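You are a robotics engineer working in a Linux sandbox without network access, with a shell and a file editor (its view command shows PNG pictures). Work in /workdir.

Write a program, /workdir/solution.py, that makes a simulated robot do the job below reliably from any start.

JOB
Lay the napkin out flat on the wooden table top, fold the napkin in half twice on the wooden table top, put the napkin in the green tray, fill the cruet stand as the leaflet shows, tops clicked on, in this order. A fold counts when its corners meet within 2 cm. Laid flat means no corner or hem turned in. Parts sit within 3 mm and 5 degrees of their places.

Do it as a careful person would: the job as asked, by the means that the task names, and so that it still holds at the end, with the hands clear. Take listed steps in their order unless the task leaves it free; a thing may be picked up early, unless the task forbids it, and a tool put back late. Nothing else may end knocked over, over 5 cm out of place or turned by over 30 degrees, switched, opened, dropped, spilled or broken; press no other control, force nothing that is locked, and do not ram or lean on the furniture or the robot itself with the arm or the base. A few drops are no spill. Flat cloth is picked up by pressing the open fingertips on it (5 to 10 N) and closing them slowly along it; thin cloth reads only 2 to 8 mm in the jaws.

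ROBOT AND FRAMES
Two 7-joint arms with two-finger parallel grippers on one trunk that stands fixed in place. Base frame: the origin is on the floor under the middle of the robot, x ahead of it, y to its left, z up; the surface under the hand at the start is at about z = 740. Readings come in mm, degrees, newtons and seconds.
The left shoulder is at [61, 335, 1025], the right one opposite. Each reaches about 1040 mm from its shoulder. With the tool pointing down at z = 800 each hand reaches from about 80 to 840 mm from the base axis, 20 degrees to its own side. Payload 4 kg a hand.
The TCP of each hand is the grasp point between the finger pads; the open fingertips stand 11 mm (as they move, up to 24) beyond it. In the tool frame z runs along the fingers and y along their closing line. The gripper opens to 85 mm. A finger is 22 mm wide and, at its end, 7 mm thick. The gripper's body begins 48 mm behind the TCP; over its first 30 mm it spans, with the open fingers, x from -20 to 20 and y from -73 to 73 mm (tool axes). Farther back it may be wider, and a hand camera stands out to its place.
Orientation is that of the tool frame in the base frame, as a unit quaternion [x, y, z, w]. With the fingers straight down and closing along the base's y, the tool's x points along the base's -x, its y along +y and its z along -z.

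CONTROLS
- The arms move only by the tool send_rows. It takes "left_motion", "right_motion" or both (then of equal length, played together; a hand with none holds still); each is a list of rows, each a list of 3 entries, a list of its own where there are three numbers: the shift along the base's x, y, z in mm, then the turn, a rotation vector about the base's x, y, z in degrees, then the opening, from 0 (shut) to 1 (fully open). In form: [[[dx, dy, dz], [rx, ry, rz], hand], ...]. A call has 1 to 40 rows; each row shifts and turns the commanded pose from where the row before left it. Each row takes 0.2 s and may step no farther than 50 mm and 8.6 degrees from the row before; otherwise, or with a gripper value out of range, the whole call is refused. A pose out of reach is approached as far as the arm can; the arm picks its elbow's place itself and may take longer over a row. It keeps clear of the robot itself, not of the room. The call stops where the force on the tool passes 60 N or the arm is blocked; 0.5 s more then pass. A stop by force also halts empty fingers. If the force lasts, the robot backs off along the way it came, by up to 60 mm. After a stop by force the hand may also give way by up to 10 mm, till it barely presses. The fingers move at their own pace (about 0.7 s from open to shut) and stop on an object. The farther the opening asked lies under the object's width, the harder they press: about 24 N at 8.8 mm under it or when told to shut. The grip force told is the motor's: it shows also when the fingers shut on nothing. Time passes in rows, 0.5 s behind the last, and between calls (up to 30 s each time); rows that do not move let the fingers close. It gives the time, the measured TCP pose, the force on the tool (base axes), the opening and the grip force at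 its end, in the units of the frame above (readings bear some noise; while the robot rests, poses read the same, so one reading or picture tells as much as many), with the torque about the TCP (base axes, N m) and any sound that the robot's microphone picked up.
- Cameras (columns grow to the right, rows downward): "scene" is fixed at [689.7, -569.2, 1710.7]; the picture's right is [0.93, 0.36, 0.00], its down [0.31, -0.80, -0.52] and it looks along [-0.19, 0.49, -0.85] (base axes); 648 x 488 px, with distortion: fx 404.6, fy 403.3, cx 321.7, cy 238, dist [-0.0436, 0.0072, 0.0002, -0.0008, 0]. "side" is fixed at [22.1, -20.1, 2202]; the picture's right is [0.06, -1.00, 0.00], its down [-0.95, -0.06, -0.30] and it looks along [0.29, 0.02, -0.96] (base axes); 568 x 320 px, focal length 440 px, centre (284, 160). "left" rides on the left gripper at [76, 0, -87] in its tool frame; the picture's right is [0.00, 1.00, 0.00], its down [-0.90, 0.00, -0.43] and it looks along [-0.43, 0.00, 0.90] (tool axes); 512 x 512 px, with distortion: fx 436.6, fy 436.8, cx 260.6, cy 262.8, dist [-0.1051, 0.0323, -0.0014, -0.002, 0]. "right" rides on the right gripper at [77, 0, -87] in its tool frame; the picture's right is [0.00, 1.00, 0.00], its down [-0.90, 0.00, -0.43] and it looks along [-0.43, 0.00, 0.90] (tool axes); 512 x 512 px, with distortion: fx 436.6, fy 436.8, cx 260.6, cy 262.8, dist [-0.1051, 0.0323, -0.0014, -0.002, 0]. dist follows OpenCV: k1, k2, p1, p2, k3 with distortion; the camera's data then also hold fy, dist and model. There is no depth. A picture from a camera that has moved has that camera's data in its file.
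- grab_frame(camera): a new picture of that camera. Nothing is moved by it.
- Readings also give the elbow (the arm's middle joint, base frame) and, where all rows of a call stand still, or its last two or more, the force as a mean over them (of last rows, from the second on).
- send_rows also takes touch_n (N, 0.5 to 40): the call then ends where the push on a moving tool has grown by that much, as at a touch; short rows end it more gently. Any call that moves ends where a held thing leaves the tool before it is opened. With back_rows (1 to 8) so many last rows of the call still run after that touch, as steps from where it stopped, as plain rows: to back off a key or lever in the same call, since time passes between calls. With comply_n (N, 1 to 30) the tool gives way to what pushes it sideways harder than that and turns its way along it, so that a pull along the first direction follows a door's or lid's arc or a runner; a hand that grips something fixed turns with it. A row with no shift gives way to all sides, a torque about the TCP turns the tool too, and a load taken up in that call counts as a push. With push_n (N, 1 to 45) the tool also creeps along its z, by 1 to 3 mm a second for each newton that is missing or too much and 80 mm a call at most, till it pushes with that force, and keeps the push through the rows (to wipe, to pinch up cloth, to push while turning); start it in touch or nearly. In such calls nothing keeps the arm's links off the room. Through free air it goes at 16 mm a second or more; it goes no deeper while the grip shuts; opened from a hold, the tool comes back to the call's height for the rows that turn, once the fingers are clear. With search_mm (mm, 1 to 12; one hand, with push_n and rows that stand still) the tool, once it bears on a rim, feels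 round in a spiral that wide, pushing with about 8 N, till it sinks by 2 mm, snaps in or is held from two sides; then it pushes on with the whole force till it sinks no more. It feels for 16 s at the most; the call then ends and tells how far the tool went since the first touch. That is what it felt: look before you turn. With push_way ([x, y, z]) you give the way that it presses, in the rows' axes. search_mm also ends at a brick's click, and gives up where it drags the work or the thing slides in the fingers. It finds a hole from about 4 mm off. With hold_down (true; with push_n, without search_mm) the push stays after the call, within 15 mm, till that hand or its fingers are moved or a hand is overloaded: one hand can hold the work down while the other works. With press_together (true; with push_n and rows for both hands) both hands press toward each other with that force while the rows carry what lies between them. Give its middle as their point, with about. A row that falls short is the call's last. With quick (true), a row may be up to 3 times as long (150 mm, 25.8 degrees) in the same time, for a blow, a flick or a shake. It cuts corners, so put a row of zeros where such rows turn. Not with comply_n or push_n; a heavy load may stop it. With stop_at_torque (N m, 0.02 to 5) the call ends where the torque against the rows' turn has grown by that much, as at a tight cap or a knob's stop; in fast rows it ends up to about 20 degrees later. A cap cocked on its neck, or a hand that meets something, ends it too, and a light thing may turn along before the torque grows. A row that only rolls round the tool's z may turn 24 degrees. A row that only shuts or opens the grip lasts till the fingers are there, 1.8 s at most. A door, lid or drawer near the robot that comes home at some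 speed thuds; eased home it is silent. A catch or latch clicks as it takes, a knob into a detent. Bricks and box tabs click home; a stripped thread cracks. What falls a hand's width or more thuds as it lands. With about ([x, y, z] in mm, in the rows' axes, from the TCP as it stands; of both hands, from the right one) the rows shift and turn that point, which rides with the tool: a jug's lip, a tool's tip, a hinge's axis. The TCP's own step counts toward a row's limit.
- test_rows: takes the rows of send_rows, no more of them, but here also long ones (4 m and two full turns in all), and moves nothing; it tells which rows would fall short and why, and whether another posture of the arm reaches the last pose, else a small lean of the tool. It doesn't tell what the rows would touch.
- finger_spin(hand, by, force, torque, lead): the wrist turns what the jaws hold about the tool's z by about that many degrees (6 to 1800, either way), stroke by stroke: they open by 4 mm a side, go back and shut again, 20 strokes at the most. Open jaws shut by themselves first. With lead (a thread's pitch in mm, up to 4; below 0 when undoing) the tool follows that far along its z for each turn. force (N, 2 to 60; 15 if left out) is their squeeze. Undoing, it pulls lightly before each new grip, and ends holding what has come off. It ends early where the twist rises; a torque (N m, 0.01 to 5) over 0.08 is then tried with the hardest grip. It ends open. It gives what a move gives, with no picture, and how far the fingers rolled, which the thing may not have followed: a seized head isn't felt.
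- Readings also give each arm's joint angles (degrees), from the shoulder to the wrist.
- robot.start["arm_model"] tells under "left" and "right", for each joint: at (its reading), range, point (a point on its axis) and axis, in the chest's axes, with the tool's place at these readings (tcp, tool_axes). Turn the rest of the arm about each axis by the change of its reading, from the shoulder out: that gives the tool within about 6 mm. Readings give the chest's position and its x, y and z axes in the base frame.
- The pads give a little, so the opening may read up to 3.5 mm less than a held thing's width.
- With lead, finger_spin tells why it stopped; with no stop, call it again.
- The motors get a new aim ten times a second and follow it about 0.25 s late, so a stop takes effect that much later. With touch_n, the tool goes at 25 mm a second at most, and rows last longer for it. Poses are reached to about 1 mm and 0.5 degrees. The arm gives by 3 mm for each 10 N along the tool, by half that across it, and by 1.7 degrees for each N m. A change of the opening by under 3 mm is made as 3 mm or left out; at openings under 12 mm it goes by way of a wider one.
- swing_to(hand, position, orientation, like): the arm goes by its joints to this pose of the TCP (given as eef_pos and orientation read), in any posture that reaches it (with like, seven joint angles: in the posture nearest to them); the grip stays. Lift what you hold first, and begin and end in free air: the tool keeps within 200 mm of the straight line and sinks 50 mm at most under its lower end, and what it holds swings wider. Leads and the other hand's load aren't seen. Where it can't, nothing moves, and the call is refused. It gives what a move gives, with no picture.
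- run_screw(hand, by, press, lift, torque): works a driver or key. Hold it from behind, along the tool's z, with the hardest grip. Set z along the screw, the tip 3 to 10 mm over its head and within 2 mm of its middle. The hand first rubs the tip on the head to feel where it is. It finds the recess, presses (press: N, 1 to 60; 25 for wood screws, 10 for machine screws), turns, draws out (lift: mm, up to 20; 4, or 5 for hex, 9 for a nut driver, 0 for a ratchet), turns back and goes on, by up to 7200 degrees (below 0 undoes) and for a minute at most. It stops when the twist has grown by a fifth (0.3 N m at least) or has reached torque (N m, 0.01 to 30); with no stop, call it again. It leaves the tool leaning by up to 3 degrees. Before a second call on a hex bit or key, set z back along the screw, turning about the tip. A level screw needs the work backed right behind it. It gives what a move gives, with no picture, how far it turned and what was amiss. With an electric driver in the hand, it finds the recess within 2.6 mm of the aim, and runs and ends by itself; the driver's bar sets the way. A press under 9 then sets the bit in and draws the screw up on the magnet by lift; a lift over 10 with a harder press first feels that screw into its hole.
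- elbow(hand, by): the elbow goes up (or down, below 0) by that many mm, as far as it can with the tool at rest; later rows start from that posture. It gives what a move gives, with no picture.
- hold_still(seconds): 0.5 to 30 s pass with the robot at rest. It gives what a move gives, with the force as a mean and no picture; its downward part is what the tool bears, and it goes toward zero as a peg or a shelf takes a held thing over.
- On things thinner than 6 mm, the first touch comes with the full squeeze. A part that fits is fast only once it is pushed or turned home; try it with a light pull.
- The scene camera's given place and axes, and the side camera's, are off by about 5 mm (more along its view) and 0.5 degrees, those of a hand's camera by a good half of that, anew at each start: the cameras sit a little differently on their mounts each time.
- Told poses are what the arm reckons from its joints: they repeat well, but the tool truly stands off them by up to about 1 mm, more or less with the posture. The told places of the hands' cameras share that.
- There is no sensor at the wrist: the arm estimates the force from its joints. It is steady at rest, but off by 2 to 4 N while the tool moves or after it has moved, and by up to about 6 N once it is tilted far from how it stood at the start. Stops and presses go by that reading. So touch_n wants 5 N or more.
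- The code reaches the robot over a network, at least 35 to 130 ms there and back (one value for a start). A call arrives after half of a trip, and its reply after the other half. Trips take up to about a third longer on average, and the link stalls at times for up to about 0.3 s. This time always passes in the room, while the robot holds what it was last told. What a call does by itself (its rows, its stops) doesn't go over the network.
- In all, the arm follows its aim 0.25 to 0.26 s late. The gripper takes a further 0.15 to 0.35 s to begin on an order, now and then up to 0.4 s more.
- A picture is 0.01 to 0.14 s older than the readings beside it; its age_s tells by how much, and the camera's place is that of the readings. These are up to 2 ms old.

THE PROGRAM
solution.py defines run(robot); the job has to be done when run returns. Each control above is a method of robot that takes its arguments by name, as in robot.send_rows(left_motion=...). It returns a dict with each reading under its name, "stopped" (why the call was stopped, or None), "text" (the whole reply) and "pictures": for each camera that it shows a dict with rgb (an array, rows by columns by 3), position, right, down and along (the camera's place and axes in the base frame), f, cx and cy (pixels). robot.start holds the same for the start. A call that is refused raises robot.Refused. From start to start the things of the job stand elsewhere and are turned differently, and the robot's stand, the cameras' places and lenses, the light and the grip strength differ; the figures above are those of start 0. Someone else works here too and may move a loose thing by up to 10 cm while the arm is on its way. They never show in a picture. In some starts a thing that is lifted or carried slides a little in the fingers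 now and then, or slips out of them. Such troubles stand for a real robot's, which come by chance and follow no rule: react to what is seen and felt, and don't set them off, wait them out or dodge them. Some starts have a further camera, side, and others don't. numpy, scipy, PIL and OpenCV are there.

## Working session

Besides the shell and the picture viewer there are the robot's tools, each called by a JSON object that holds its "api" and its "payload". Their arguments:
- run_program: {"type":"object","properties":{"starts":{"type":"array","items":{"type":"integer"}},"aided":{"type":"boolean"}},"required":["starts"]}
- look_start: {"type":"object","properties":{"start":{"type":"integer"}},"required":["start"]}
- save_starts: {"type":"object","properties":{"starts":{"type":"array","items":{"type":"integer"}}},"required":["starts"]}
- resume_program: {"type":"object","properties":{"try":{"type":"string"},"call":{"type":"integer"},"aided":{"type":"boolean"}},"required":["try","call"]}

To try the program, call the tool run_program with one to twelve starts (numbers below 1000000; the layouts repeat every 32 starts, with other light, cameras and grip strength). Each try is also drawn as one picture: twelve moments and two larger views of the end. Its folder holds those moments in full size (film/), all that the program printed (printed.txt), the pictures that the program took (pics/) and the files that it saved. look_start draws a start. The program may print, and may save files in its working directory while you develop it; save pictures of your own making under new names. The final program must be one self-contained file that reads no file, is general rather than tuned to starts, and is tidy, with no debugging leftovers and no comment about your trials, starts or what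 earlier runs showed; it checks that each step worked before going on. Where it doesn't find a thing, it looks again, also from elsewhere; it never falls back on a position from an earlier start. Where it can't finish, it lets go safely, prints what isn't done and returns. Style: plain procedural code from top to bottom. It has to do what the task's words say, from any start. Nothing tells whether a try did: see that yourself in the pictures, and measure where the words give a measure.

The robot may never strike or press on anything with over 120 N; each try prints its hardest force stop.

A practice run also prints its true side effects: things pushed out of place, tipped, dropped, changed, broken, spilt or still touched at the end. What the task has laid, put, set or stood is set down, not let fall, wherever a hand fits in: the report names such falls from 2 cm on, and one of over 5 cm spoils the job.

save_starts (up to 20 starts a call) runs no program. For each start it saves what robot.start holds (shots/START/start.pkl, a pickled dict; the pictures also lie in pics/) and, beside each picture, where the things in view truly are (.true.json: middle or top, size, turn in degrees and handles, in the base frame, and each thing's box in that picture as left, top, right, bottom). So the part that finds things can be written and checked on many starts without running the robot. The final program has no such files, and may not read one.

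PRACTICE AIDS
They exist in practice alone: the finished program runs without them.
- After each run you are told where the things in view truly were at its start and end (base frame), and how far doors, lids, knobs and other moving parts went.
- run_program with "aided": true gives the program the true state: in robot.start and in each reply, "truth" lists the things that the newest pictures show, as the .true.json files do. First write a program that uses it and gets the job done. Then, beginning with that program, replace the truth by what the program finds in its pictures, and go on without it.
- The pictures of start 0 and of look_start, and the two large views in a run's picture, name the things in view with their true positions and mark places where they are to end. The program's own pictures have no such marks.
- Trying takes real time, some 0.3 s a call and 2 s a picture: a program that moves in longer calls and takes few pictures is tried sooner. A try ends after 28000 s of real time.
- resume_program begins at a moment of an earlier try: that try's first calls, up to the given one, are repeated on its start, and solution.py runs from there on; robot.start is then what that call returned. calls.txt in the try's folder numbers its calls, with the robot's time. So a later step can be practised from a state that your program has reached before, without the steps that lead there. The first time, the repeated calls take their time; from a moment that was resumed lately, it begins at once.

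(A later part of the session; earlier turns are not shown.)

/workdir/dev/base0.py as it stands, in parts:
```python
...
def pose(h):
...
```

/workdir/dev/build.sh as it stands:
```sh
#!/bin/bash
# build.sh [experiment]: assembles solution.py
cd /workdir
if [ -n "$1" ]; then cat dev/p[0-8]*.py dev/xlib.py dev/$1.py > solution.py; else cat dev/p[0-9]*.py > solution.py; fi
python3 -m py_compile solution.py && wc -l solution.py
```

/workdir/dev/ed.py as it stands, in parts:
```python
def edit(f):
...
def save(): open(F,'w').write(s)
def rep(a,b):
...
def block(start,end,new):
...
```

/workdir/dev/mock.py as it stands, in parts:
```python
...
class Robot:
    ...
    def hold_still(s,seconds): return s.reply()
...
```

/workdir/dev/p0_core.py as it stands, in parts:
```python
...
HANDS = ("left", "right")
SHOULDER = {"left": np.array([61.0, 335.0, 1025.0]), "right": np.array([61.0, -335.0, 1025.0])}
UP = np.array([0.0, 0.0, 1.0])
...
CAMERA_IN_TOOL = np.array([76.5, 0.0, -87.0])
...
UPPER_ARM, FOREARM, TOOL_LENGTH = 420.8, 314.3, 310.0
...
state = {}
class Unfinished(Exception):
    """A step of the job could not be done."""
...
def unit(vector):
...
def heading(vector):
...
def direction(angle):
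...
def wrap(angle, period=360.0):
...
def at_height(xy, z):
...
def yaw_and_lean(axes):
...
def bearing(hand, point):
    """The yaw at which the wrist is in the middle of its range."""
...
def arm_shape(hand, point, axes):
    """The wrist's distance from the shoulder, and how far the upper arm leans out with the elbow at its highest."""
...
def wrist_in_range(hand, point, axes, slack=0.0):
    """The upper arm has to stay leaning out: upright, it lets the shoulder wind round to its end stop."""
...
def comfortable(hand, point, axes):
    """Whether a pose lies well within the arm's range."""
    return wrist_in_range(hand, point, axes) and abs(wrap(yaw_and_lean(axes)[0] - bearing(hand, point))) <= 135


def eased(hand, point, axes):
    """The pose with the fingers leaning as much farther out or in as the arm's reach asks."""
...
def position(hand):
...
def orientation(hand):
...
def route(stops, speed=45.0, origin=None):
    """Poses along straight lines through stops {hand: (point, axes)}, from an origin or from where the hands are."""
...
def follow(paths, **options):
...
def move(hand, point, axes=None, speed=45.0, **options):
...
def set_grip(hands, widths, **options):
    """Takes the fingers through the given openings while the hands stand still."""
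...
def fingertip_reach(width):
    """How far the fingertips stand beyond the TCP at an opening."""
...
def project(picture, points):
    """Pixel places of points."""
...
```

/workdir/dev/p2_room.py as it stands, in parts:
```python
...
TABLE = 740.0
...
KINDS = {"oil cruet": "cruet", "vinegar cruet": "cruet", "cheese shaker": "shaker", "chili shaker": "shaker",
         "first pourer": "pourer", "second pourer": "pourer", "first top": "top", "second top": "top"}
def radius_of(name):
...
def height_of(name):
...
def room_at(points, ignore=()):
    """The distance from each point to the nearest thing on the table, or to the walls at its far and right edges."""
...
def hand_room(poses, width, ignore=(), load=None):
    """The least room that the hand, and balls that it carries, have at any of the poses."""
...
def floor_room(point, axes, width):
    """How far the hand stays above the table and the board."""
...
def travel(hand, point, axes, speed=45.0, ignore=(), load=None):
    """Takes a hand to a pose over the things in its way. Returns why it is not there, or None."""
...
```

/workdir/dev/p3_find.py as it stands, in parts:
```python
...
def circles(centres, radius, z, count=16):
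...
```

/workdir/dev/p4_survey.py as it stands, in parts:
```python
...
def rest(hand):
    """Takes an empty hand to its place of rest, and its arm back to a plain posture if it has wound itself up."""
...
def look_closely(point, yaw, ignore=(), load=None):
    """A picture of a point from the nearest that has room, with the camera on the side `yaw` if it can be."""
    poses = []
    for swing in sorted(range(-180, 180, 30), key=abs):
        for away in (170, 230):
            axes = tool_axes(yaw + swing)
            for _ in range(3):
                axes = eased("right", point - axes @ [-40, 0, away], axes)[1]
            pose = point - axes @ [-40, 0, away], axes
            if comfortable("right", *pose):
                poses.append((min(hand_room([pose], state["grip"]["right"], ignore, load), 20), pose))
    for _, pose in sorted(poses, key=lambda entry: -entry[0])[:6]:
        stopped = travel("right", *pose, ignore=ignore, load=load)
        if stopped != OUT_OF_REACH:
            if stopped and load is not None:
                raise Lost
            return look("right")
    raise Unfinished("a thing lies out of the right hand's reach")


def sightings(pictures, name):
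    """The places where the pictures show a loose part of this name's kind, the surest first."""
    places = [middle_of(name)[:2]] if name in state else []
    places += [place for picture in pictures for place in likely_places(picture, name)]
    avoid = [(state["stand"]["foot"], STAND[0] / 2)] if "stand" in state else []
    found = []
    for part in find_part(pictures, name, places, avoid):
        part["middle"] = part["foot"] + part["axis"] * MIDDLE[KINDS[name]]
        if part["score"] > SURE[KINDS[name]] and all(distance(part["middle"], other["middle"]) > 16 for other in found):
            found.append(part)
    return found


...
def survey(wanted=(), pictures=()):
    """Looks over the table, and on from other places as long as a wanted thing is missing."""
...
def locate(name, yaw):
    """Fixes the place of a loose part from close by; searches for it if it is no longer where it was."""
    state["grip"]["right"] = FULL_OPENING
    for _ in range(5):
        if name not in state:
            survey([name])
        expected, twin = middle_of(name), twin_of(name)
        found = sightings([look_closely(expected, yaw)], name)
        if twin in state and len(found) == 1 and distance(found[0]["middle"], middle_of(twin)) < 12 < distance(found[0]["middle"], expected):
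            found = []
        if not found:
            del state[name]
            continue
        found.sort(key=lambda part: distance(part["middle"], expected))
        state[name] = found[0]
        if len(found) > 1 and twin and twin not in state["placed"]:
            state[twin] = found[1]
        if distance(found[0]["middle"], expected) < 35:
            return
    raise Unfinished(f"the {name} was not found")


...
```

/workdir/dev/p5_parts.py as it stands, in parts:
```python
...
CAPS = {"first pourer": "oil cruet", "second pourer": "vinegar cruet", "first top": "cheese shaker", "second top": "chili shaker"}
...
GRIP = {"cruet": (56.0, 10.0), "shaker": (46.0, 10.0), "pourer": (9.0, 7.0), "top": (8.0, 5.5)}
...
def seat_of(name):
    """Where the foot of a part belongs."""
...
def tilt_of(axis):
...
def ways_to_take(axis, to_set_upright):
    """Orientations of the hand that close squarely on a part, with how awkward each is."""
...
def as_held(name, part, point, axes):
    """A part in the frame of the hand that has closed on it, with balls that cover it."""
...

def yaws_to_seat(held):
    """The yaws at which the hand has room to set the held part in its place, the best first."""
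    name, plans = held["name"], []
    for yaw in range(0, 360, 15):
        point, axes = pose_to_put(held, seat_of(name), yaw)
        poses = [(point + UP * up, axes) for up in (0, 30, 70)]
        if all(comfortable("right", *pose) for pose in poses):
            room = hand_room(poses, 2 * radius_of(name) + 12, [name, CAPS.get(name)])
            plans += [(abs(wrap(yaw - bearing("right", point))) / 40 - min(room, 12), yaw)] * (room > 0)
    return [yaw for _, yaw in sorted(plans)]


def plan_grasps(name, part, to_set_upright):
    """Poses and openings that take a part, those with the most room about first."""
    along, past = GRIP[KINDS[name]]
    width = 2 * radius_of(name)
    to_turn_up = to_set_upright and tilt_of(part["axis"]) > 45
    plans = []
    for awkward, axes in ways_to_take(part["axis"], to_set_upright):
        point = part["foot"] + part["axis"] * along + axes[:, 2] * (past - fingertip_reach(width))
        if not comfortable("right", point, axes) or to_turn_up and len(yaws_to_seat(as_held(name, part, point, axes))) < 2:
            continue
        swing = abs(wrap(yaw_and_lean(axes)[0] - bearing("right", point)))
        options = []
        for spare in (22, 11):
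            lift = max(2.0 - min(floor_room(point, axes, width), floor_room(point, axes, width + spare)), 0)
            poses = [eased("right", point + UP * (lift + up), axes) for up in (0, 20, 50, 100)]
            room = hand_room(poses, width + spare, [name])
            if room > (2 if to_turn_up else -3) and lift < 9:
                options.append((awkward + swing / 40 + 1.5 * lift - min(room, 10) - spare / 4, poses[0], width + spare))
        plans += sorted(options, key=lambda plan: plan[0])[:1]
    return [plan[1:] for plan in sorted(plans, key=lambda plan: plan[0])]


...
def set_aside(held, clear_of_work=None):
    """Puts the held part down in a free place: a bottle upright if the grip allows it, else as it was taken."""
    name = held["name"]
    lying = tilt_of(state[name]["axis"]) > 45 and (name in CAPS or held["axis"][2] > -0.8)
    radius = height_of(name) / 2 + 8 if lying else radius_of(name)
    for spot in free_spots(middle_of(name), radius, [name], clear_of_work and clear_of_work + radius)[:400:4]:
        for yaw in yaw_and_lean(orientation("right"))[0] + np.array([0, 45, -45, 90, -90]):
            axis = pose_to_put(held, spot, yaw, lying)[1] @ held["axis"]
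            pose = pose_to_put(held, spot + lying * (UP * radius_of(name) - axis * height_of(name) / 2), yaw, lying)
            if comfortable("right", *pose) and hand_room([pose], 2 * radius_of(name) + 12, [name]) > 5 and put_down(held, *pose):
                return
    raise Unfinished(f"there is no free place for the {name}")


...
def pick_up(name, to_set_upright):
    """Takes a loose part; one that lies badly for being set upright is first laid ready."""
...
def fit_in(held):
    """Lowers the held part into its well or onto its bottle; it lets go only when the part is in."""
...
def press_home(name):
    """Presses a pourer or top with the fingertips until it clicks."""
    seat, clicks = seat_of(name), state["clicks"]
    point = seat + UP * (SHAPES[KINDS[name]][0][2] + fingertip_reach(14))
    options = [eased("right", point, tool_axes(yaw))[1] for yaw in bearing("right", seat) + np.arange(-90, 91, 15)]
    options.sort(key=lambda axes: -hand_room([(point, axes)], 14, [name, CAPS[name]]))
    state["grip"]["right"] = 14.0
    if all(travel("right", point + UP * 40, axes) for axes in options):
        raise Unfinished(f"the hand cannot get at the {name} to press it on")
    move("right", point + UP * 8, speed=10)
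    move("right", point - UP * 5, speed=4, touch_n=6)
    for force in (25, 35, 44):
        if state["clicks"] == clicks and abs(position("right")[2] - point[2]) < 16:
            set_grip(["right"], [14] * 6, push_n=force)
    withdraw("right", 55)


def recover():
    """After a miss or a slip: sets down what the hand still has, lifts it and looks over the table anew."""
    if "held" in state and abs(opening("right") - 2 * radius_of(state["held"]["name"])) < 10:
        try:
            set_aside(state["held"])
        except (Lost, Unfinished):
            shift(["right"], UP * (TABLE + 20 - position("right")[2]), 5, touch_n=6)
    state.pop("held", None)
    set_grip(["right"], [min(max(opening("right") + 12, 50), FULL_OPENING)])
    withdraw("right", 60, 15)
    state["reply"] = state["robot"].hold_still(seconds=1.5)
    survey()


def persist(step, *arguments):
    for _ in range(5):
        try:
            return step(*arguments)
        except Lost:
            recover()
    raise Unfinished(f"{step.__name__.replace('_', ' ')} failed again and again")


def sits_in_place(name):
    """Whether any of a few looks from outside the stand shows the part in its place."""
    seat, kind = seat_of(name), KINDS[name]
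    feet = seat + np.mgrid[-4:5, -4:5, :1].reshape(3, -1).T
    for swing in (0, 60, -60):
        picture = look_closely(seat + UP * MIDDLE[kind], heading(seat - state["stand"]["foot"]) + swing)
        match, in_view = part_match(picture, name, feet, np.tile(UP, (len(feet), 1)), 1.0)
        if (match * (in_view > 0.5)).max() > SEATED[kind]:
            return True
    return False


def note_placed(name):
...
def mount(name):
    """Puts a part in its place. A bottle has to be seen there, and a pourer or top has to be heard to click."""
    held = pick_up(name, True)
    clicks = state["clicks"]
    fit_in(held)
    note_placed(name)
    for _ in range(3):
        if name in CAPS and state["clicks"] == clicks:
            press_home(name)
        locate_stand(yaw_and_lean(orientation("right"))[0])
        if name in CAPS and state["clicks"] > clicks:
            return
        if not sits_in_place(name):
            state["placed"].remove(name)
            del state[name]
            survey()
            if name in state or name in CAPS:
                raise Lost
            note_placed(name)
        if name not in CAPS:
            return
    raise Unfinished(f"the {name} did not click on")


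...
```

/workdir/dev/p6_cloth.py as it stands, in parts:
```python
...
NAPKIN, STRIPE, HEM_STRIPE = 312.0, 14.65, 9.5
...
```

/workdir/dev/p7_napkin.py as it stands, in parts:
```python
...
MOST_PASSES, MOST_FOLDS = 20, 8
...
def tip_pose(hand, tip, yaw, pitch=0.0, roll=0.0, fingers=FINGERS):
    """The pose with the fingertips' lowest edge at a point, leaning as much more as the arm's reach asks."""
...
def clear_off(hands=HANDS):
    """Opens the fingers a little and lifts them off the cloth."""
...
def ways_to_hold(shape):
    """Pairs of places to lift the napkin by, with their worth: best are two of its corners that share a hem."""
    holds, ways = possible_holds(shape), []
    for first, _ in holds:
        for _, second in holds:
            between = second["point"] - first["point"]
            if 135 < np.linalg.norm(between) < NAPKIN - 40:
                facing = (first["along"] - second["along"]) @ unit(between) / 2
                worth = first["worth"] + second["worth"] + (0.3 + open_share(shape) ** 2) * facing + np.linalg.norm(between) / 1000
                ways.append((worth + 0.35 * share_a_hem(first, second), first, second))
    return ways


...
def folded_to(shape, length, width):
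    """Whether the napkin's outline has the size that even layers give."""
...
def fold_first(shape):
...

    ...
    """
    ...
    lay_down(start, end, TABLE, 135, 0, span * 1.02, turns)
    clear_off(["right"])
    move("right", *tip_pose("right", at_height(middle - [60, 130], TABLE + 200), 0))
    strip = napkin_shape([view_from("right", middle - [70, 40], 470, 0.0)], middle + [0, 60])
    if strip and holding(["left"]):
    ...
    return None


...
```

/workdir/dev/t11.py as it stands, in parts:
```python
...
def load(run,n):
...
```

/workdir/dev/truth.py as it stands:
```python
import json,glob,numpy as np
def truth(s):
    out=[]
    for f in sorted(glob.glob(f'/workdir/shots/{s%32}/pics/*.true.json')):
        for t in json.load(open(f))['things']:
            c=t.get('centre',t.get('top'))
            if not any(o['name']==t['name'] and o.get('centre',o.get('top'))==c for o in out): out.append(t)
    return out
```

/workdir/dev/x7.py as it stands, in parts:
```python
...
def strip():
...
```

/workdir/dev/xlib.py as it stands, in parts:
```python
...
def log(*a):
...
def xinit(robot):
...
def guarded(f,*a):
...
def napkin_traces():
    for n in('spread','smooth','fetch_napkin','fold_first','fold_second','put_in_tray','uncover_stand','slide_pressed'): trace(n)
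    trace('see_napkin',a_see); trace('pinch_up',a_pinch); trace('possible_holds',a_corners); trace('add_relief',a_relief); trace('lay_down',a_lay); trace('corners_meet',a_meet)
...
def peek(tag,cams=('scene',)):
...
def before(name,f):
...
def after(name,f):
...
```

```bash
cd /workdir; for s in 197 206 208 216; do echo == $s; python3 - <<E
import re
L=open('runs/063_start$s/log.txt').read()
i=L.index('fold_first'); c0=int(re.search(r'c(\d+)',L[i:])[1])
for l in open('runs/063_start$s/joints.txt'):
    n=int(l.split()[0])
    if c0+2<=n<=c0+(22 if $s in (197,216) else 14): print(re.sub(r' +',' ',l.replace('.','').replace('send_rows','')).strip()[:150])
E
done; grep 'c137 t219' runs/063_start197/log.txt | cut -c150-
```

```text
== 197
127 1960 l [611 -25 815] [ 39 60 17 52 -15 70 -26] r [339 -28 813] [ 43 33 -6 112 5 36 -52]
128 1983 l [612 -25 769] [ 40 64 18 53 -18 66 -24] r [338 -28 770] [ 44 38 -4 113 6 29 -52]
129 2003 l [613 -25 765] [ 40 64 18 54 -18 65 -24] r [339 -28 764] [ 44 39 -4 113 6 28 -52]
130 2040 l [614 -27 766] [ 40 64 18 54 -18 65 -24] r [338 -27 765] [ 44 39 -4 113 6 28 -52]
131 2050 l [612 -25 772] [ 40 63 18 53 -17 66 -24] r [338 -28 774] [ 44 38 -5 112 6 30 -52]
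132 2075 l [612 -55 935] [ 39 59 18 32 -16 91 -30] r [338 -58 934] [ 39 18 -6 107 3 55 -47]
133 2093 l [ 607 -161 929] [ 46 60 18 31 -16 80 -37] r [ 331 -164 929] [ 28 10 -4 119 1 50 -32]
134 2137 l [609 99 770] [ 30 55 16 72 -16 55 -12] r [329 100 769] [ 55 46 -4 93 4 40 -61]
135 2152 l [609 99 770] [ 30 55 16 72 -16 55 -12] r [330 99 769] [ 55 46 -4 94 4 40 -61]
136 2179 l [609 99 770] [ 30 55 16 72 -16 55 -12] r [330 99 860] [ 76 40 30 91 -23 56 -38]
137 2186 l [609 99 770] [ 30 55 16 72 -16 55 -12] r [336 81 866] [ 74 38 29 93 -21 55 -38]
143 2206 l [609 100 770] [ 30 55 16 72 -16 55 -12] r [336 82 866] [ 74 38 29 93 -21 55 -38]
144 2219 l [609 100 861] [ 32 49 19 68 -15 66 -12] r [336 82 866] [ 74 38 29 93 -21 55 -38]
== 206
103 1516 l [617 -61 814] [ 36 64 4 42 -4 74 -37] r [339 -77 814] [ 40 30 -2 118 2 31 -41]
104 1540 l [617 -61 770] [ 36 67 4 44 -4 69 -37] r [339 -77 771] [ 41 36 -2 119 3 25 -41]
105 1559 l [619 -62 764] [ 36 67 4 44 -4 68 -37] r [340 -76 764] [ 41 37 -2 120 3 24 -41]
106 1583 l [620 -62 766] [ 36 67 4 44 -4 69 -36] r [340 -76 765] [ 41 37 -1 119 3 24 -41]
107 1592 l [618 -61 770] [ 36 67 4 43 -4 70 -36] r [339 -77 774] [ 41 36 -1 119 3 26 -41]
108 1618 l [616 -89 934] [ 38 59 4 32 -4 86 -39] r [ 340 -107 934] [ 36 15 -3 112 1 53 -36]
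109 1639 l [ 607 -216 930] [ 46 60 4 33 -3 70 -44] r [ 330 -220 930] [ 22 11 2 119 -3 56 -18]
110 1682 l [611 45 770] [ 28 58 2 66 -2 57 -25] r [328 44 770] [ 53 42 -1 103 1 35 -54]
111 1700 l [612 45 770] [ 28 58 2 65 -2 57 -26] r [327 44 770] [ 53 42 -1 103 1 35 -54]
112 1715 l [612 45 770] [ 28 58 2 65 -2 57 -26] r [328 44 860] [ 53 33 -1 99 0 48 -54]
113 1742 l [612 45 770] [ 28 58 2 65 -2 57 -26] r [ 410 -204 963] [ 22 14 3 107 -1 59 -19]
115 1766 l [612 45 770] [ 28 58 2 65 -2 57 -26] r [ 421 -83 1098] [ 43 10 -3 88 17 74 -48]
== 208
187 2610 l [596 -25 813] [ 35 58 5 56 -4 67 -34] r [317 -38 814] [ 54 31 8 116 -8 34 -39]
188 2633 l [598 -25 770] [ 35 61 5 57 -4 62 -34] r [317 -37 771] [ 53 37 6 118 -8 26 -38]
189 2652 l [599 -25 763] [ 35 62 4 58 -4 61 -33] r [317 -37 764] [ 53 38 6 118 -9 25 -38]
190 2728 l [599 -25 764] [ 35 61 4 58 -4 60 -33] r [318 -36 765] [ 53 37 6 118 -9 25 -38]
191 2737 l [598 -24 771] [ 35 61 4 58 -4 61 -33] r [318 -37 774] [ 54 36 7 118 -8 27 -38]
192 2762 l [597 -55 934] [ 37 56 5 38 -4 87 -36] r [317 -68 934] [ 53 16 10 111 -3 54 -39]
193 2783 l [ 634 -163 931] [ 41 61 4 28 -5 77 -39] r [ 353 -168 928] [ 41 12 14 117 -4 51 -25]
194 2827 l [639 97 769] [ 23 58 3 64 -3 58 -20] r [352 98 770] [ 61 47 9 91 -10 43 -47]
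195 2841 l [640 97 770] [ 23 58 3 64 -3 58 -20] r [353 97 770] [ 61 47 9 91 -10 43 -47]
196 2861 l [640 97 770] [ 23 58 3 64 -3 58 -20] r [352 98 859] [ 62 39 11 87 -8 55 -48]
197 2883 l [640 97 770] [ 23 58 3 64 -3 58 -20] r [ 436 -152 964] [ 36 19 14 99 -5 62 -20]
199 2897 l [639 97 770] [ 23 58 3 64 -3 58 -20] r [ 419 -43 1100] [ 59 11 10 89 17 69 -53]
== 216
179 2731 l [ 642 -117 815] [ 40 71 8 27 -4 78 -36] r [ 367 -111 813] [ 16 33 -27 117 26 35 -61]
180 2754 l [ 641 -116 771] [ 41 73 8 30 -4 73 -37] r [ 367 -111 770] [ 20 38 -22 119 30 28 -65]
181 2779 l [ 643 -117 764] [ 41 73 8 30 -4 72 -36] r [ 367 -109 764] [ 21 39 -21 119 30 27 -66]
182 2862 l [ 644 -117 766] [ 41 73 8 31 -4 71 -36] r [ 367 -109 766] [ 21 39 -21 119 30 27 -65]
183 2872 l [ 642 -116 770] [ 41 73 8 30 -4 72 -36] r [ 366 -111 775] [ 20 38 -22 119 29 28 -64]
184 2896 l [ 641 -143 936] [ 41 59 6 32 -6 75 -36] r [ 366 -140 934] [ 5 18 -34 111 12 54 -46]
185 2916 l [ 678 -250 929] [ 45 62 6 35 -7 52 -40] r [ 404 -259 929] [-14 17 -32 113 12 53 -24]
186 2960 l [689 6 772] [ 28 72 5 31 -6 77 -26] r [405 5 770] [ 30 46 -21 99 24 40 -65]
187 2975 l [689 6 771] [ 28 72 5 31 -6 77 -26] r [404 5 770] [ 30 46 -22 99 24 40 -64]
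188 2989 l [689 6 771] [ 28 72 5 31 -6 77 -26] r [403 5 860] [ 27 38 -27 95 20 52 -61]
189 3010 l [689 6 771] [ 28 72 5 31 -6 77 -26] r [ 486 -245 964] [-10 25 -30 95 13 64 -23]
191 3025 l [689 6 771] [ 28 72 5 31 -6 77 -26] r [ 501 -128 1098] [ 10 17 -30 82 22 74 -42]
195 3053 l [689 6 771] [ 28 72 5 31 -6 77 -26] r [ 683 -161 898] [ -0 66 -21 30 -5 95 -70]
196 3089 l [594 -24 854] [-20 71 -57 113 16 -25 54] r [ 683 -161 898] [ -0 66 -21 30 -5 94 -70]
197 3110 l [594 -24 853] [-20 71 -57 113 16 -25 54] r [ 667 -134 796] [ -0 68 -22 45 -3 77 -69]
198 3228 l [594 -24 853] [-20 71 -57 113 16 -25 54] r [ 667 -134 796] [ -0 68 -22 45 -3 77 -69]
et the other arm; short by 20.0 mm and 0.'] [ 76.  40.  30.  91. -23.  56. -38.]
```

```bash
cd /workdir; cat > dev/t26.py <<'E'
from v import *
def fixtures_true(run):
    T={}
    for f in sorted(glob.glob(f'/workdir/runs/{run}/x00[1-4]*.json')):
        for t in json.load(open(f))['truth']: T[t['name']]=t
    for nm,t in T.items():
        if 'centre' not in t: continue
        c=np.array(t['centre'])
        if nm=='cruet leaflet': y=t['yaw']+90; state['leaflet']={'foot':at_height(c[:2]-direction(y)*96,740),'yaw':y}
        elif nm in('white serving board','green tray'): state[nm.split()[-1]]={'foot':c-UP*t['size'][2]/2,'yaw':t['yaw']+90}
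if __name__=='__main__':
    fixtures_true('037_start122'); T=json.load(open(glob.glob('/workdir/runs/037_start122/x038*.json')[0]))['truth']
    P={t['name']:np.array(t['centre']) for t in T if 'centre' in t}; print(P, state)
    state['stand']={'foot':at_height(P['cruet stand'],740),'yaw':heading(P['oil cruet']-P['cruet stand'])-45}; state['placed']=['oil cruet','vinegar cruet','cheese shaker']
    for n in state['placed']: state[n]={'foot':seat_of(n),'axis':UP}
    n='chili shaker'; print(seat_of(n)); state['grip']={'right':85}
    for toward in (-87,-40,0,60,93,140,180):
        ax=at_height(direction(toward),0); part={'foot':np.array([532,-458,770.5])-ax*36,'axis':ax}; out=[]
        for awkward,axes in ways_to_take(ax,True):
            point=part['foot']+ax*46+axes[:,2]*(10-fingertip_reach(45)); h=as_held(n,part,point,axes)
            out.append((int(comfortable('right',point,axes)),len(yaws_to_seat(h)),round(hand_room([(point,axes)],56,[n])),round(floor_room(point,axes,45))))
        print(toward,len(plan_grasps(n,part,True)),out)
E
cd dev; python3 t26.py
```

```text
{'napkin': array([386., -51., 743.]), 'cruet stand': array([ 429., -677.,  753.]), 'oil cruet': array([ 409., -634.,  799.]), 'vinegar cruet': array([ 472., -654.,  799.]), 'cheese shaker': array([ 387., -699.,  781.]), 'chili shaker': array([ 530., -557.,  762.]), 'pourer': array([ 408., -520.,  753.]), 'shaker top': array([ 697., -467.,  748.]), 'green tray': array([314., 250., 751.]), 'white serving board': array([ 417., -375.,  744.]), 'yellow t-shirt': array([555., 679., 742.])} {'tray': {'foot': array([314., 250., 740.]), 'yaw': 6.0}, 'board': {'foot': array([ 417., -375.,  740.]), 'yaw': 2.0}, 'leaflet': {'foot': array([ 653.2, -159. ,  740. ]), 'yaw': -9.0}}
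[ 449.3 -720.6  745. ]
-87 1 [(1, 0, 88, 12), (1, 0, 61, 11), (1, 0, 38, 10), (1, 0, 13, 10), (1, 3, -23, -15), (1, 0, 88, 12), (1, 0, 100, 11), (1, 0, 85, 10), (1, 0, 49, 10), (1, 3, 19, 10)]
-40 0 [(1, 0, 68, 12), (1, 0, 68, 11), (1, 0, 48, 10), (1, 0, 13, 10), (0, 3, -23, -15), (0, 0, 68, 12), (0, 0, 68, 11), (0, 0, 71, 10), (0, 0, 67, 10), (0, 3, 41, 10)]
0 0 [(1, 0, 58, 12), (1, 0, 50, 11), (1, 0, 35, 10), (0, 0, 13, 10), (0, 3, -23, -15), (0, 0, 78, 12), (0, 0, 66, 11), (0, 0, 42, 10), (0, 0, 22, 10), (0, 3, 17, 10)]
60 1 [(1, 0, 81, 12), (1, 0, 60, 11), (1, 0, 37, 10), (1, 0, 13, 10), (1, 3, -23, -23), (1, 0, 93, 12), (1, 0, 72, 11), (1, 0, 53, 10), (1, 0, 37, 10), (1, 3, 24, 10)]
93 1 [(1, 0, 71, 12), (1, 0, 61, 11), (1, 0, 48, 10), (1, 0, 13, 10), (1, 3, -23, -23), (1, 0, 71, 12), (1, 0, 61, 11), (1, 0, 59, 10), (1, 0, 55, 10), (1, 3, 41, 10)]
140 1 [(0, 0, 77, 12), (0, 0, 78, 11), (0, 0, 48, 10), (0, 0, 13, 10), (0, 3, -23, -23), (1, 0, 77, 12), (1, 0, 79, 11), (1, 0, 85, 10), (1, 0, 67, 10), (1, 3, 41, 10)]
180 0 [(0, 0, 95, 12), (0, 0, 78, 11), (0, 0, 48, 10), (0, 0, 13, 10), (0, 3, -23, -23), (1, 0, 61, 12), (1, 0, 86, 11), (1, 0, 88, 10), (1, 0, 67, 10), (0, 3, 41, 10)]
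```

```bash
cd /workdir; cp -r dev/p[0-9]*.py dev/old/ 2>/dev/null; mkdir -p dev/old/v070; cp dev/p[0-9]*.py dev/old/v070/; python3 - <<'E'
exec(open('/workdir/dev/ed.py').read())
edit('p0_core.py')
rep('''    """Whether a pose lies well within the arm's range."""
    return wrist_in_range(hand, point, axes) and abs(wrap(yaw_and_lean(axes)[0] - bearing(hand, point))) <= 135
''','''    """Whether a pose lies well within the range of the arm and of its wrist's turn and bend."""
    wrist, leaning = point - TOOL_LENGTH * axes[:, 2] - SHOULDER[hand], direction(arm_shape(hand, point, axes)[1])
    forearm = unit(wrist - UPPER_ARM * at_height(unit(wrist[:2]) * leaning[1], leaning[0]))
    return (wrist_in_range(hand, point, axes) and abs(wrap(yaw_and_lean(axes)[0] - bearing(hand, point))) <= 135
            and forearm @ axes[:, 2] > direction(108)[0])
''')
save()
edit('p4_survey.py')
rep('''    """A picture of a point from the nearest that has room, with the camera on the side `yaw` if it can be."""''',
    '''    """A slanting picture of a point from the nearest that has room, with the camera on the side `yaw` if it can be."""''')
rep('''                poses.append((min(hand_room([pose], state["grip"]["right"], ignore, load), 20), pose))''',
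'''                too_steep = unit(pose[0] + axes @ CAMERA_IN_TOOL - point)[2] > direction(14)[0]
                poses.append((min(hand_room([pose], state["grip"]["right"], ignore, load), 20) - 8 * too_steep, pose))''')
rep('''def sightings(pictures, name):
    """The places where the pictures show a loose part of this name's kind, the surest first."""
''','''def without_placed(picture):
    """The picture, with the parts that are in their places blanked out."""
    clear = picture["clear"].copy()
    for name in state["placed"]:
        rims = [circles([seat_of(name)], radius_of(name), seat_of(name)[2] + up)[0] for up in (0, height_of(name))]
        cv2.fillConvexPoly(clear, cv2.convexHull(project(picture, np.vstack(rims)).astype(np.int32)), 0)
    return dict(picture, clear=clear)


def sightings(pictures, name):
    """The places where the pictures show a loose part of this name's kind, the surest first."""
    pictures = [without_placed(picture) for picture in pictures]
''')
rep('''        if not found:
            del state[name]
            continue
''','''        if not found:
            del state[name]
            yaw += 75
            continue
''')
save()
edit('p5_parts.py')
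rep('''def yaws_to_seat(held):''','''def can_stand(held):
    """Whether the held part could be set upright on the table."""
    return held["name"] not in CAPS and held["axis"][2] < -0.6


def yaws_to_seat(held):''')
rep('''        if not comfortable("right", point, axes) or to_turn_up and len(yaws_to_seat(as_held(name, part, point, axes))) < 2:
            continue
''','''        if not comfortable("right", point, axes):
            continue
        if to_turn_up and len(yaws_to_seat(as_held(name, part, point, axes))) < 2:
            if not can_stand(as_held(name, part, point, axes)):
                continue
            awkward += 12
''')
rep('''    lying = tilt_of(state[name]["axis"]) > 45 and (name in CAPS or held["axis"][2] > -0.8)''','''    lying = tilt_of(state[name]["axis"]) > 45 and not can_stand(held)''')
rep('''    state["grip"]["right"] = 14.0
    if all(travel("right", point + UP * 40, axes) for axes in options):
        raise Unfinished(f"the hand cannot get at the {name} to press it on")
''','''    state["grip"]["right"] = 14.0
    if all(travel("right", point + UP * 40, axes) for axes in options):
        raise Unfinished(f"the hand cannot get at the {name} to press it on")
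''')
block('def persist(step','def sits_in_place','''def persist(step, *arguments):
    """Takes a step anew after a miss or a slip, and from the arm's plain posture where it found no way."""
    setbacks = 0
    while True:
        try:
            return step(*arguments)
        except (Lost, Unfinished) as reason:
            setbacks += 1 if isinstance(reason, Lost) else 3
            if setbacks > 8:
                raise Unfinished(str(reason) or "it was missed or lost again and again") from reason
            recover(isinstance(reason, Unfinished))


''')
rep('''def recover():
    """After a miss or a slip: sets down what the hand still has, lifts it and looks over the table anew."""''','''def recover(from_rest):
    """Sets down what the hand still has, lifts it and looks over the table anew."""''')
rep('''    state["reply"] = state["robot"].hold_still(seconds=1.5)
    survey()
''','''    state["reply"] = state["robot"].hold_still(seconds=1.5)
    if from_rest:
        rest("right")
    survey()
''')
rep('''    held = pick_up(name, True)
    clicks = state["clicks"]
    fit_in(held)
    note_placed(name)
    for _ in range(3):''','''    held = name not in state["placed"] and pick_up(name, True)
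    clicks = state["clicks"]
    if held:
        fit_in(held)
        note_placed(name)
    for _ in range(3):''')
save()
edit('p7_napkin.py')
rep('''np.linalg.norm(between) / 1000''','''np.linalg.norm(between) / 600''')
rep('''    clear_off(["right"])
    move("right", *tip_pose("right", at_height(middle - [60, 130], TABLE + 200), 0))
''','''    set_grip(["right"], [12, 24])
    follow(route([{"right": (position("right") + UP * 35, orientation("right"))},
                  {"right": tip_pose("right", at_height(middle - [60, 130], TABLE + 200), 0)}], 30))
''')
save()
edit('xlib.py')
rep("for n in('spread','smooth',","for n in('spread','smooth','turn_out',")
save()
E
cat > dev/x10.py <<'E'
def run(robot):
    xinit(robot); napkin_traces(); globals().update(MOST_FOLDS=1)
    f=choose_holds
    def capped(*a):
        if state['reply']['clock']>CAP: raise Unfinished('time cap')
        return f(*a)
    globals()['choose_holds']=capped
    g=corners_meet
    globals()['corners_meet']=lambda s,l=0: g(s,l) or folded_to(s,NAPKIN/2+4,NAPKIN/2+4)
    before('fold_second',lambda:peek('strip',('right',))); after('take_loose_corners',lambda:peek('taken',('right',)))
    if guarded(first_look) and guarded(clear_work_area): guarded(do_napkin)
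CAP=380

E
dev/build.sh x10; cd dev; python3 t26.py | tail -7 | cut -c1-60; grep -n "def circles" -A4 p3_find.py; timeout 500 python3 mock.py 2>&1 | tail -8 | cut -c1-250
```

```text
2271 solution.py
-87 3 [(1, 0, 88, 12), (1, 0, 61, 11), (1, 0, 38, 10), (1, 0
-40 0 [(1, 0, 68, 12), (1, 0, 68, 11), (1, 0, 48, 10), (0, 0
0 0 [(1, 0, 58, 12), (1, 0, 50, 11), (1, 0, 35, 10), (0, 0, 
60 3 [(1, 0, 81, 12), (1, 0, 60, 11), (1, 0, 37, 10), (1, 0,
93 3 [(1, 0, 71, 12), (1, 0, 61, 11), (1, 0, 48, 10), (1, 0,
140 2 [(0, 0, 77, 12), (0, 0, 78, 11), (0, 0, 48, 10), (0, 0
180 1 [(0, 0, 95, 12), (0, 0, 78, 11), (0, 0, 48, 10), (0, 0
145:def circles(centres, radius, z, count=16):
146-    spokes = np.c_[direction(np.arange(count) * 360 / count).T, np.zeros(count)]
147-    return (np.vstack([at_height(centre, z) + radius * spokes for centre in centres]),
148-            np.tile(np.cross(UP, spokes), (len(centres), 1)))
149-
24 ppend(fn[:3]+':'+(a[0]['name'].split()[0][:3] if a else '')),f(*a))[1])(ORIG[fn],fn)                                                         ~~~~^^^^^^^^ TypeError: 'bool' object is not subscriptable  98 1s set:oil set:che [-112.    4.] [] 99 0 []
25 ok 245 4s set:oil set:che [  48. -220.] [] 99 0 []
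26 ok 254 3s set:oil set:che [  15. -308.] [] 99 0 []
27 ok 244 4s set:oil set:che [-120. -252.] [] 99 0 []
28 ok 236 4s set:oil set:che [-88.   4.] [] 99 0 []
29 ok 246 4s set:oil set:che [ -80. -292.] [] 99 0 []
30 ok 247 4s set:oil set:che [-104. -284.] [] 99 0 []
31 ok 242 4s set:oil set:che [-120. -220.] [] 99 0 []
```

```bash
cd /workdir/dev; sed -i "s/(a\[0\]\['name'\].split()\[0\]\[:3\] if a else '')/(a[0]['name'].split()[0][:3] if a and isinstance(a[0],dict) else str(a))/" mock.py; timeout 560 python3 mock.py 2>&1 | grep -vE 'ok .* set:... set:... \[.*\] \[\] 99 0 \[\]$' | cut -c1-250
```

```text
4 ok 253 3s set:che lay:sec [ -56. -276.] [] 99 0 []
5 ok 237 4s set:che [-120. -292.] [] 99 0 []
9 ok 255 4s set:oil set:che [-112. -292.] [('r', 224)] 99 8 []
14 ok 235 4s set:oil set:che [-120. -308.] [('leaflet', 2)] 2 1 []
19 ok 229 4s set:che [   8. -292.] [] 99 0 []
Not done: mounting the second top (the hand cannot get at the second top)
21 ok 230 4s set:oil set:che rec:(True,) rec:(True,) [-75.  40.] [] 99 0 []
23 ok 244 4s set:oil set:che [ -96. -220.] [('leaflet', 0)] -2 12 []
Not done: mounting the vinegar cruet (the hand cannot get at the vinegar cruet)
Not done: mounting the second pourer (its bottle is not in the stand)
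24 ok 215 4s set:oil set:che rec:(True,) rec:(True,) [-112.    4.] [] 99 0 []
```

```bash
cd /workdir/dev; sed -n 60,100p mock.py | cut -c1-260; python3 - <<'E'
import sys; sys.argv=['x']
from truth import truth
for n in (21,24):
    print(n,[(t['name'],t['centre'],t.get('tilt')) for t in truth(n) if 'centre' in t and t['name'] in('shaker top','vinegar cruet','cruet leaflet','white serving board','cruet stand')])
E
```

```text
    def sight(p,name):
        out=[dict(cp(R.T[k]),middle=R.T[k]['foot']+R.T[k]['axis']*MIDDLE[KINDS[k]]) for k in (name,twin_of(name)) if k in R.T and distance(R.T[k]['foot'],R.T['stand']['foot'])>66]; return out
    G['sightings']=sight
    for fn in('set_aside','lay_ready','recover'):
        G[fn]=(lambda f,fn:lambda *a:(ev.append(fn[:3]+':'+(a[0]['name'].split()[0][:3] if a and isinstance(a[0],dict) else str(a))),f(*a))[1])(ORIG[fn],fn)
    t0=time.time()
    try: G['first_look'](); G['clear_work_area'](); G['fill_stand'](); res='ok'
    except Unfinished as e: res=f'UNFINISHED {e}'
    except Exception: res=traceback.format_exc()[-200:].replace('\n',' ')
    print(n,res,int(R.t),f'{time.time()-t0:.0f}s',' '.join(ev),(R.T['stand']['foot']-R.T['board']['foot']).round()[:2],R.bad[:1],min([b[1] for b in R.bad]+[99]),len(R.bad),[k for k in KINDS if k not in R.T],flush=True)
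ORIG={k:G[k] for k in('set_aside','lay_ready','recover')}
for n in (map(int,sys.argv[1:]) if len(sys.argv)>1 else range(32)): one(n)
21 [('cruet stand', [450.0, -285.0, 761.0], 0), ('vinegar cruet', [580.0, -523.0, 794.0], 0), ('shaker top', [549.0, -422.0, 756.0], 0), ('shaker top', [764.0, -344.0, 748.0], 0), ('white serving board', [525.0, -325.0, 744.0], 0)]
24 [('cruet stand', [506.0, -365.0, 761.0], 0), ('vinegar cruet', [837.0, -447.0, 762.0], 90), ('shaker top', [610.0, -594.0, 748.0], 0), ('shaker top', [718.0, -530.0, 756.0], 0), ('white serving board', [575.0, -425.0, 744.0], 0)]
```

```bash
cd /workdir/dev; cat > t27.py <<'E'
import sys
sys.argv=['x','21']
exec(open('mock.py').read().replace('for n in (map','for n in () and (map'))
for n,name in ((21,'second top'),(24,'vinegar cruet')):
    R=Robot(n); state.clear(); state.update(R.T); state.update(robot=R,reply=R.start,grip={h:85. for h in HANDS},placed=[])
    p=state[name]; print(n,p['foot'],heading(p['axis']),state['leaflet'],room_at(p['foot']+UP*8,[name]))
    for h in (range(0,360,30) if n==24 else [0]):
        if n==24:
            c=p['foot']+p['axis']*54; ax=at_height(direction(h),0); p={'foot':c-ax*54,'axis':ax}
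        al,past=GRIP[KINDS[name]]; out=[]
        for aw,axes in ways_to_take(p['axis'],False):
            pt=p['foot']+p['axis']*al+axes[:,2]*(past-fingertip_reach(45))
            out.append((wrist_in_range('right',pt,axes),comfortable('right',pt,axes),hand_room([eased('right',pt+UP*u,axes) for u in (0,20,50,100)],56,[name])))
        out=np.array(out,float); print(h,len(plan_grasps(name,p,False)),len(plan_grasps(name,p,True)),out[:,0].sum(),out[:,1].sum(),out[out[:,1]>0,2].max(initial=-99))
E
python3 t27.py; python3 - <<'E'
from truth import truth
print([(n,t['centre'],t['yaw']) for n in range(32) for t in truth(n) if t['name']=='cruet leaflet' and 'centre' in t])
print([(n,t['centre'][:2]) for n in range(32) for t in truth(n) if t['name'] in('shaker top','pourer','vinegar cruet','chili shaker','oil cruet','cheese shaker') and 'centre' in t and t['centre'][0]>780])
E
cd ..; python3 dev/mont.py view/a.png 2 1.2 shots/21/pics/*scene.png shots/24/pics/*scene.png 2>&1 | tail -1
```

```text
21 [ 764. -344.  740.] 0.0 {'foot': array([ 730., -135.,  740.]), 'yaw': -4, 'score': 1} -3.8808336029969723
0 0 0 98.0 74.0 -13.508821795408092
24 [ 881.7 -477.3  762. ] 145.8638336300918 {'foot': array([ 780., -235.,  740.]), 'yaw': -4, 'score': 1} 24.61852361295084
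0 0 0 18.0 9.0 -39.174087525865616
30 0 0 12.0 6.0 -37.566596708942086
60 0 0 8.0 8.0 -28.331459997814335
90 0 0 6.0 6.0 -26.62971555209694
120 0 0 10.0 10.0 -44.95394448825721
150 0 0 16.0 8.0 -38.64639410880986
180 0 0 18.0 9.0 -38.89506163088913
210 0 0 12.0 6.0 -35.32982509505911
240 0 0 8.0 8.0 -24.736283812617614
270 0 0 6.0 6.0 -22.63945935105764
300 0 0 10.0 10.0 -41.637794198037
330 0 0 16.0 8.0 -39.13102777892695
[(0, [796.0, -44.0, 873.0], -90.0), (1, [753.0, -129.0, 873.0], -83.0), (2, [756.0, -264.0, 873.0], -93.0), (3, [739.0, -142.0, 873.0], -84.0), (4, [756.0, -91.0, 873.0], -89.0), (5, [784.0, -156.0, 873.0], -87.0), (6, [806.0, -125.0, 873.0], -97.0), (8, [815.0, -85.0, 873.0], -90.0), (9, [740.0, -82.0, 873.0], -84.0), (10, [745.0, -171.0, 873.0], -88.0), (11, [813.0, -25.0, 873.0], -83.0), (12, [812.0, -60.0, 873.0], -90.0), (13, [736.0, -88.0, 873.0], -89.0), (15, [843.0, -157.0, 873.0], -85.0), (16, [815.0, -85.0, 873.0], -90.0), (17, [754.0, -182.0, 873.0], -84.0), (18, [727.0, -244.0, 873.0], -91.0), (19, [785.0, -27.0, 873.0], -90.0), (20, [751.0, -187.0, 873.0], -96.0), (22, [862.0, -36.0, 873.0], -103.0), (26, [748.0, -174.0, 873.0], -99.0), (28, [825.0, -107.0, 873.0], -94.0), (29, [747.0, -80.0, 873.0], -97.0), (30, [737.0, -75.0, 873.0], -85.0)]
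[(7, [824.0, -559.0]), (8, [783.0, -349.0]), (12, [786.0, -353.0]), (16, [811.0, -365.0]), (23, [846.0, -484.0]), (24, [837.0, -447.0]), (31, [787.0, -667.0])]
```

View /workdir/view/a.png

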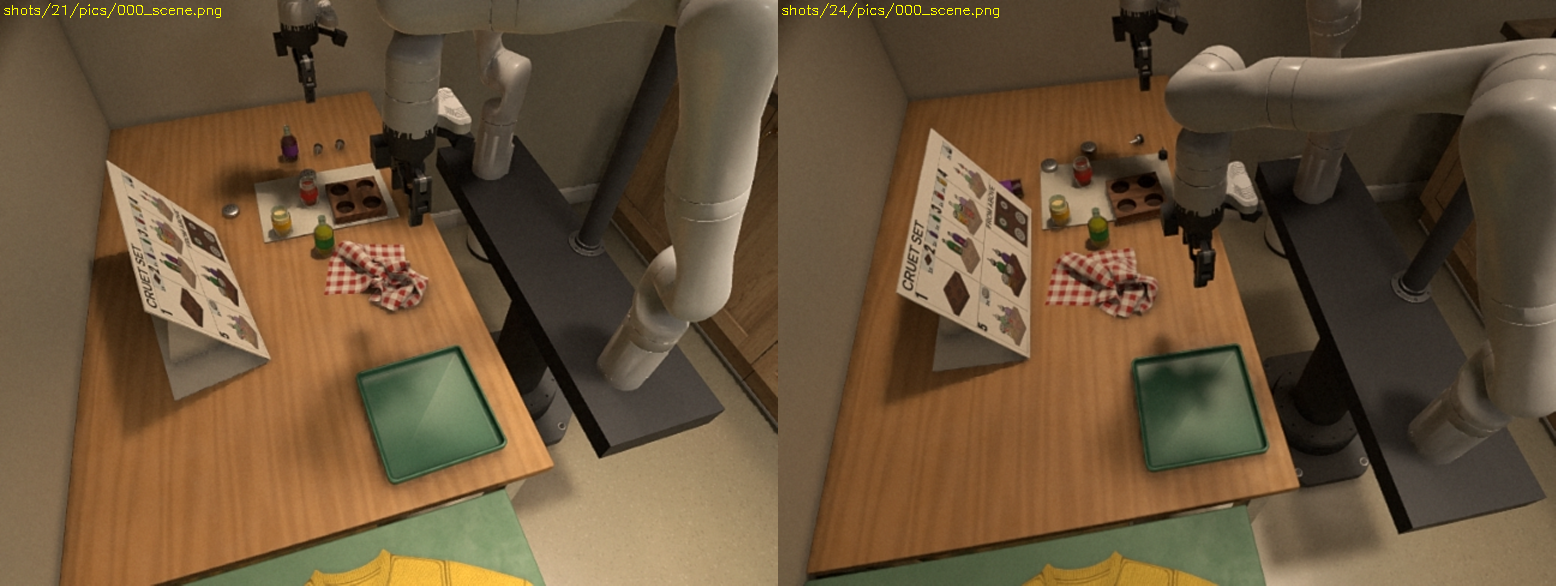

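```bash
cd /workdir
dev/build.sh x10
```

```text
2271 solution.py
```

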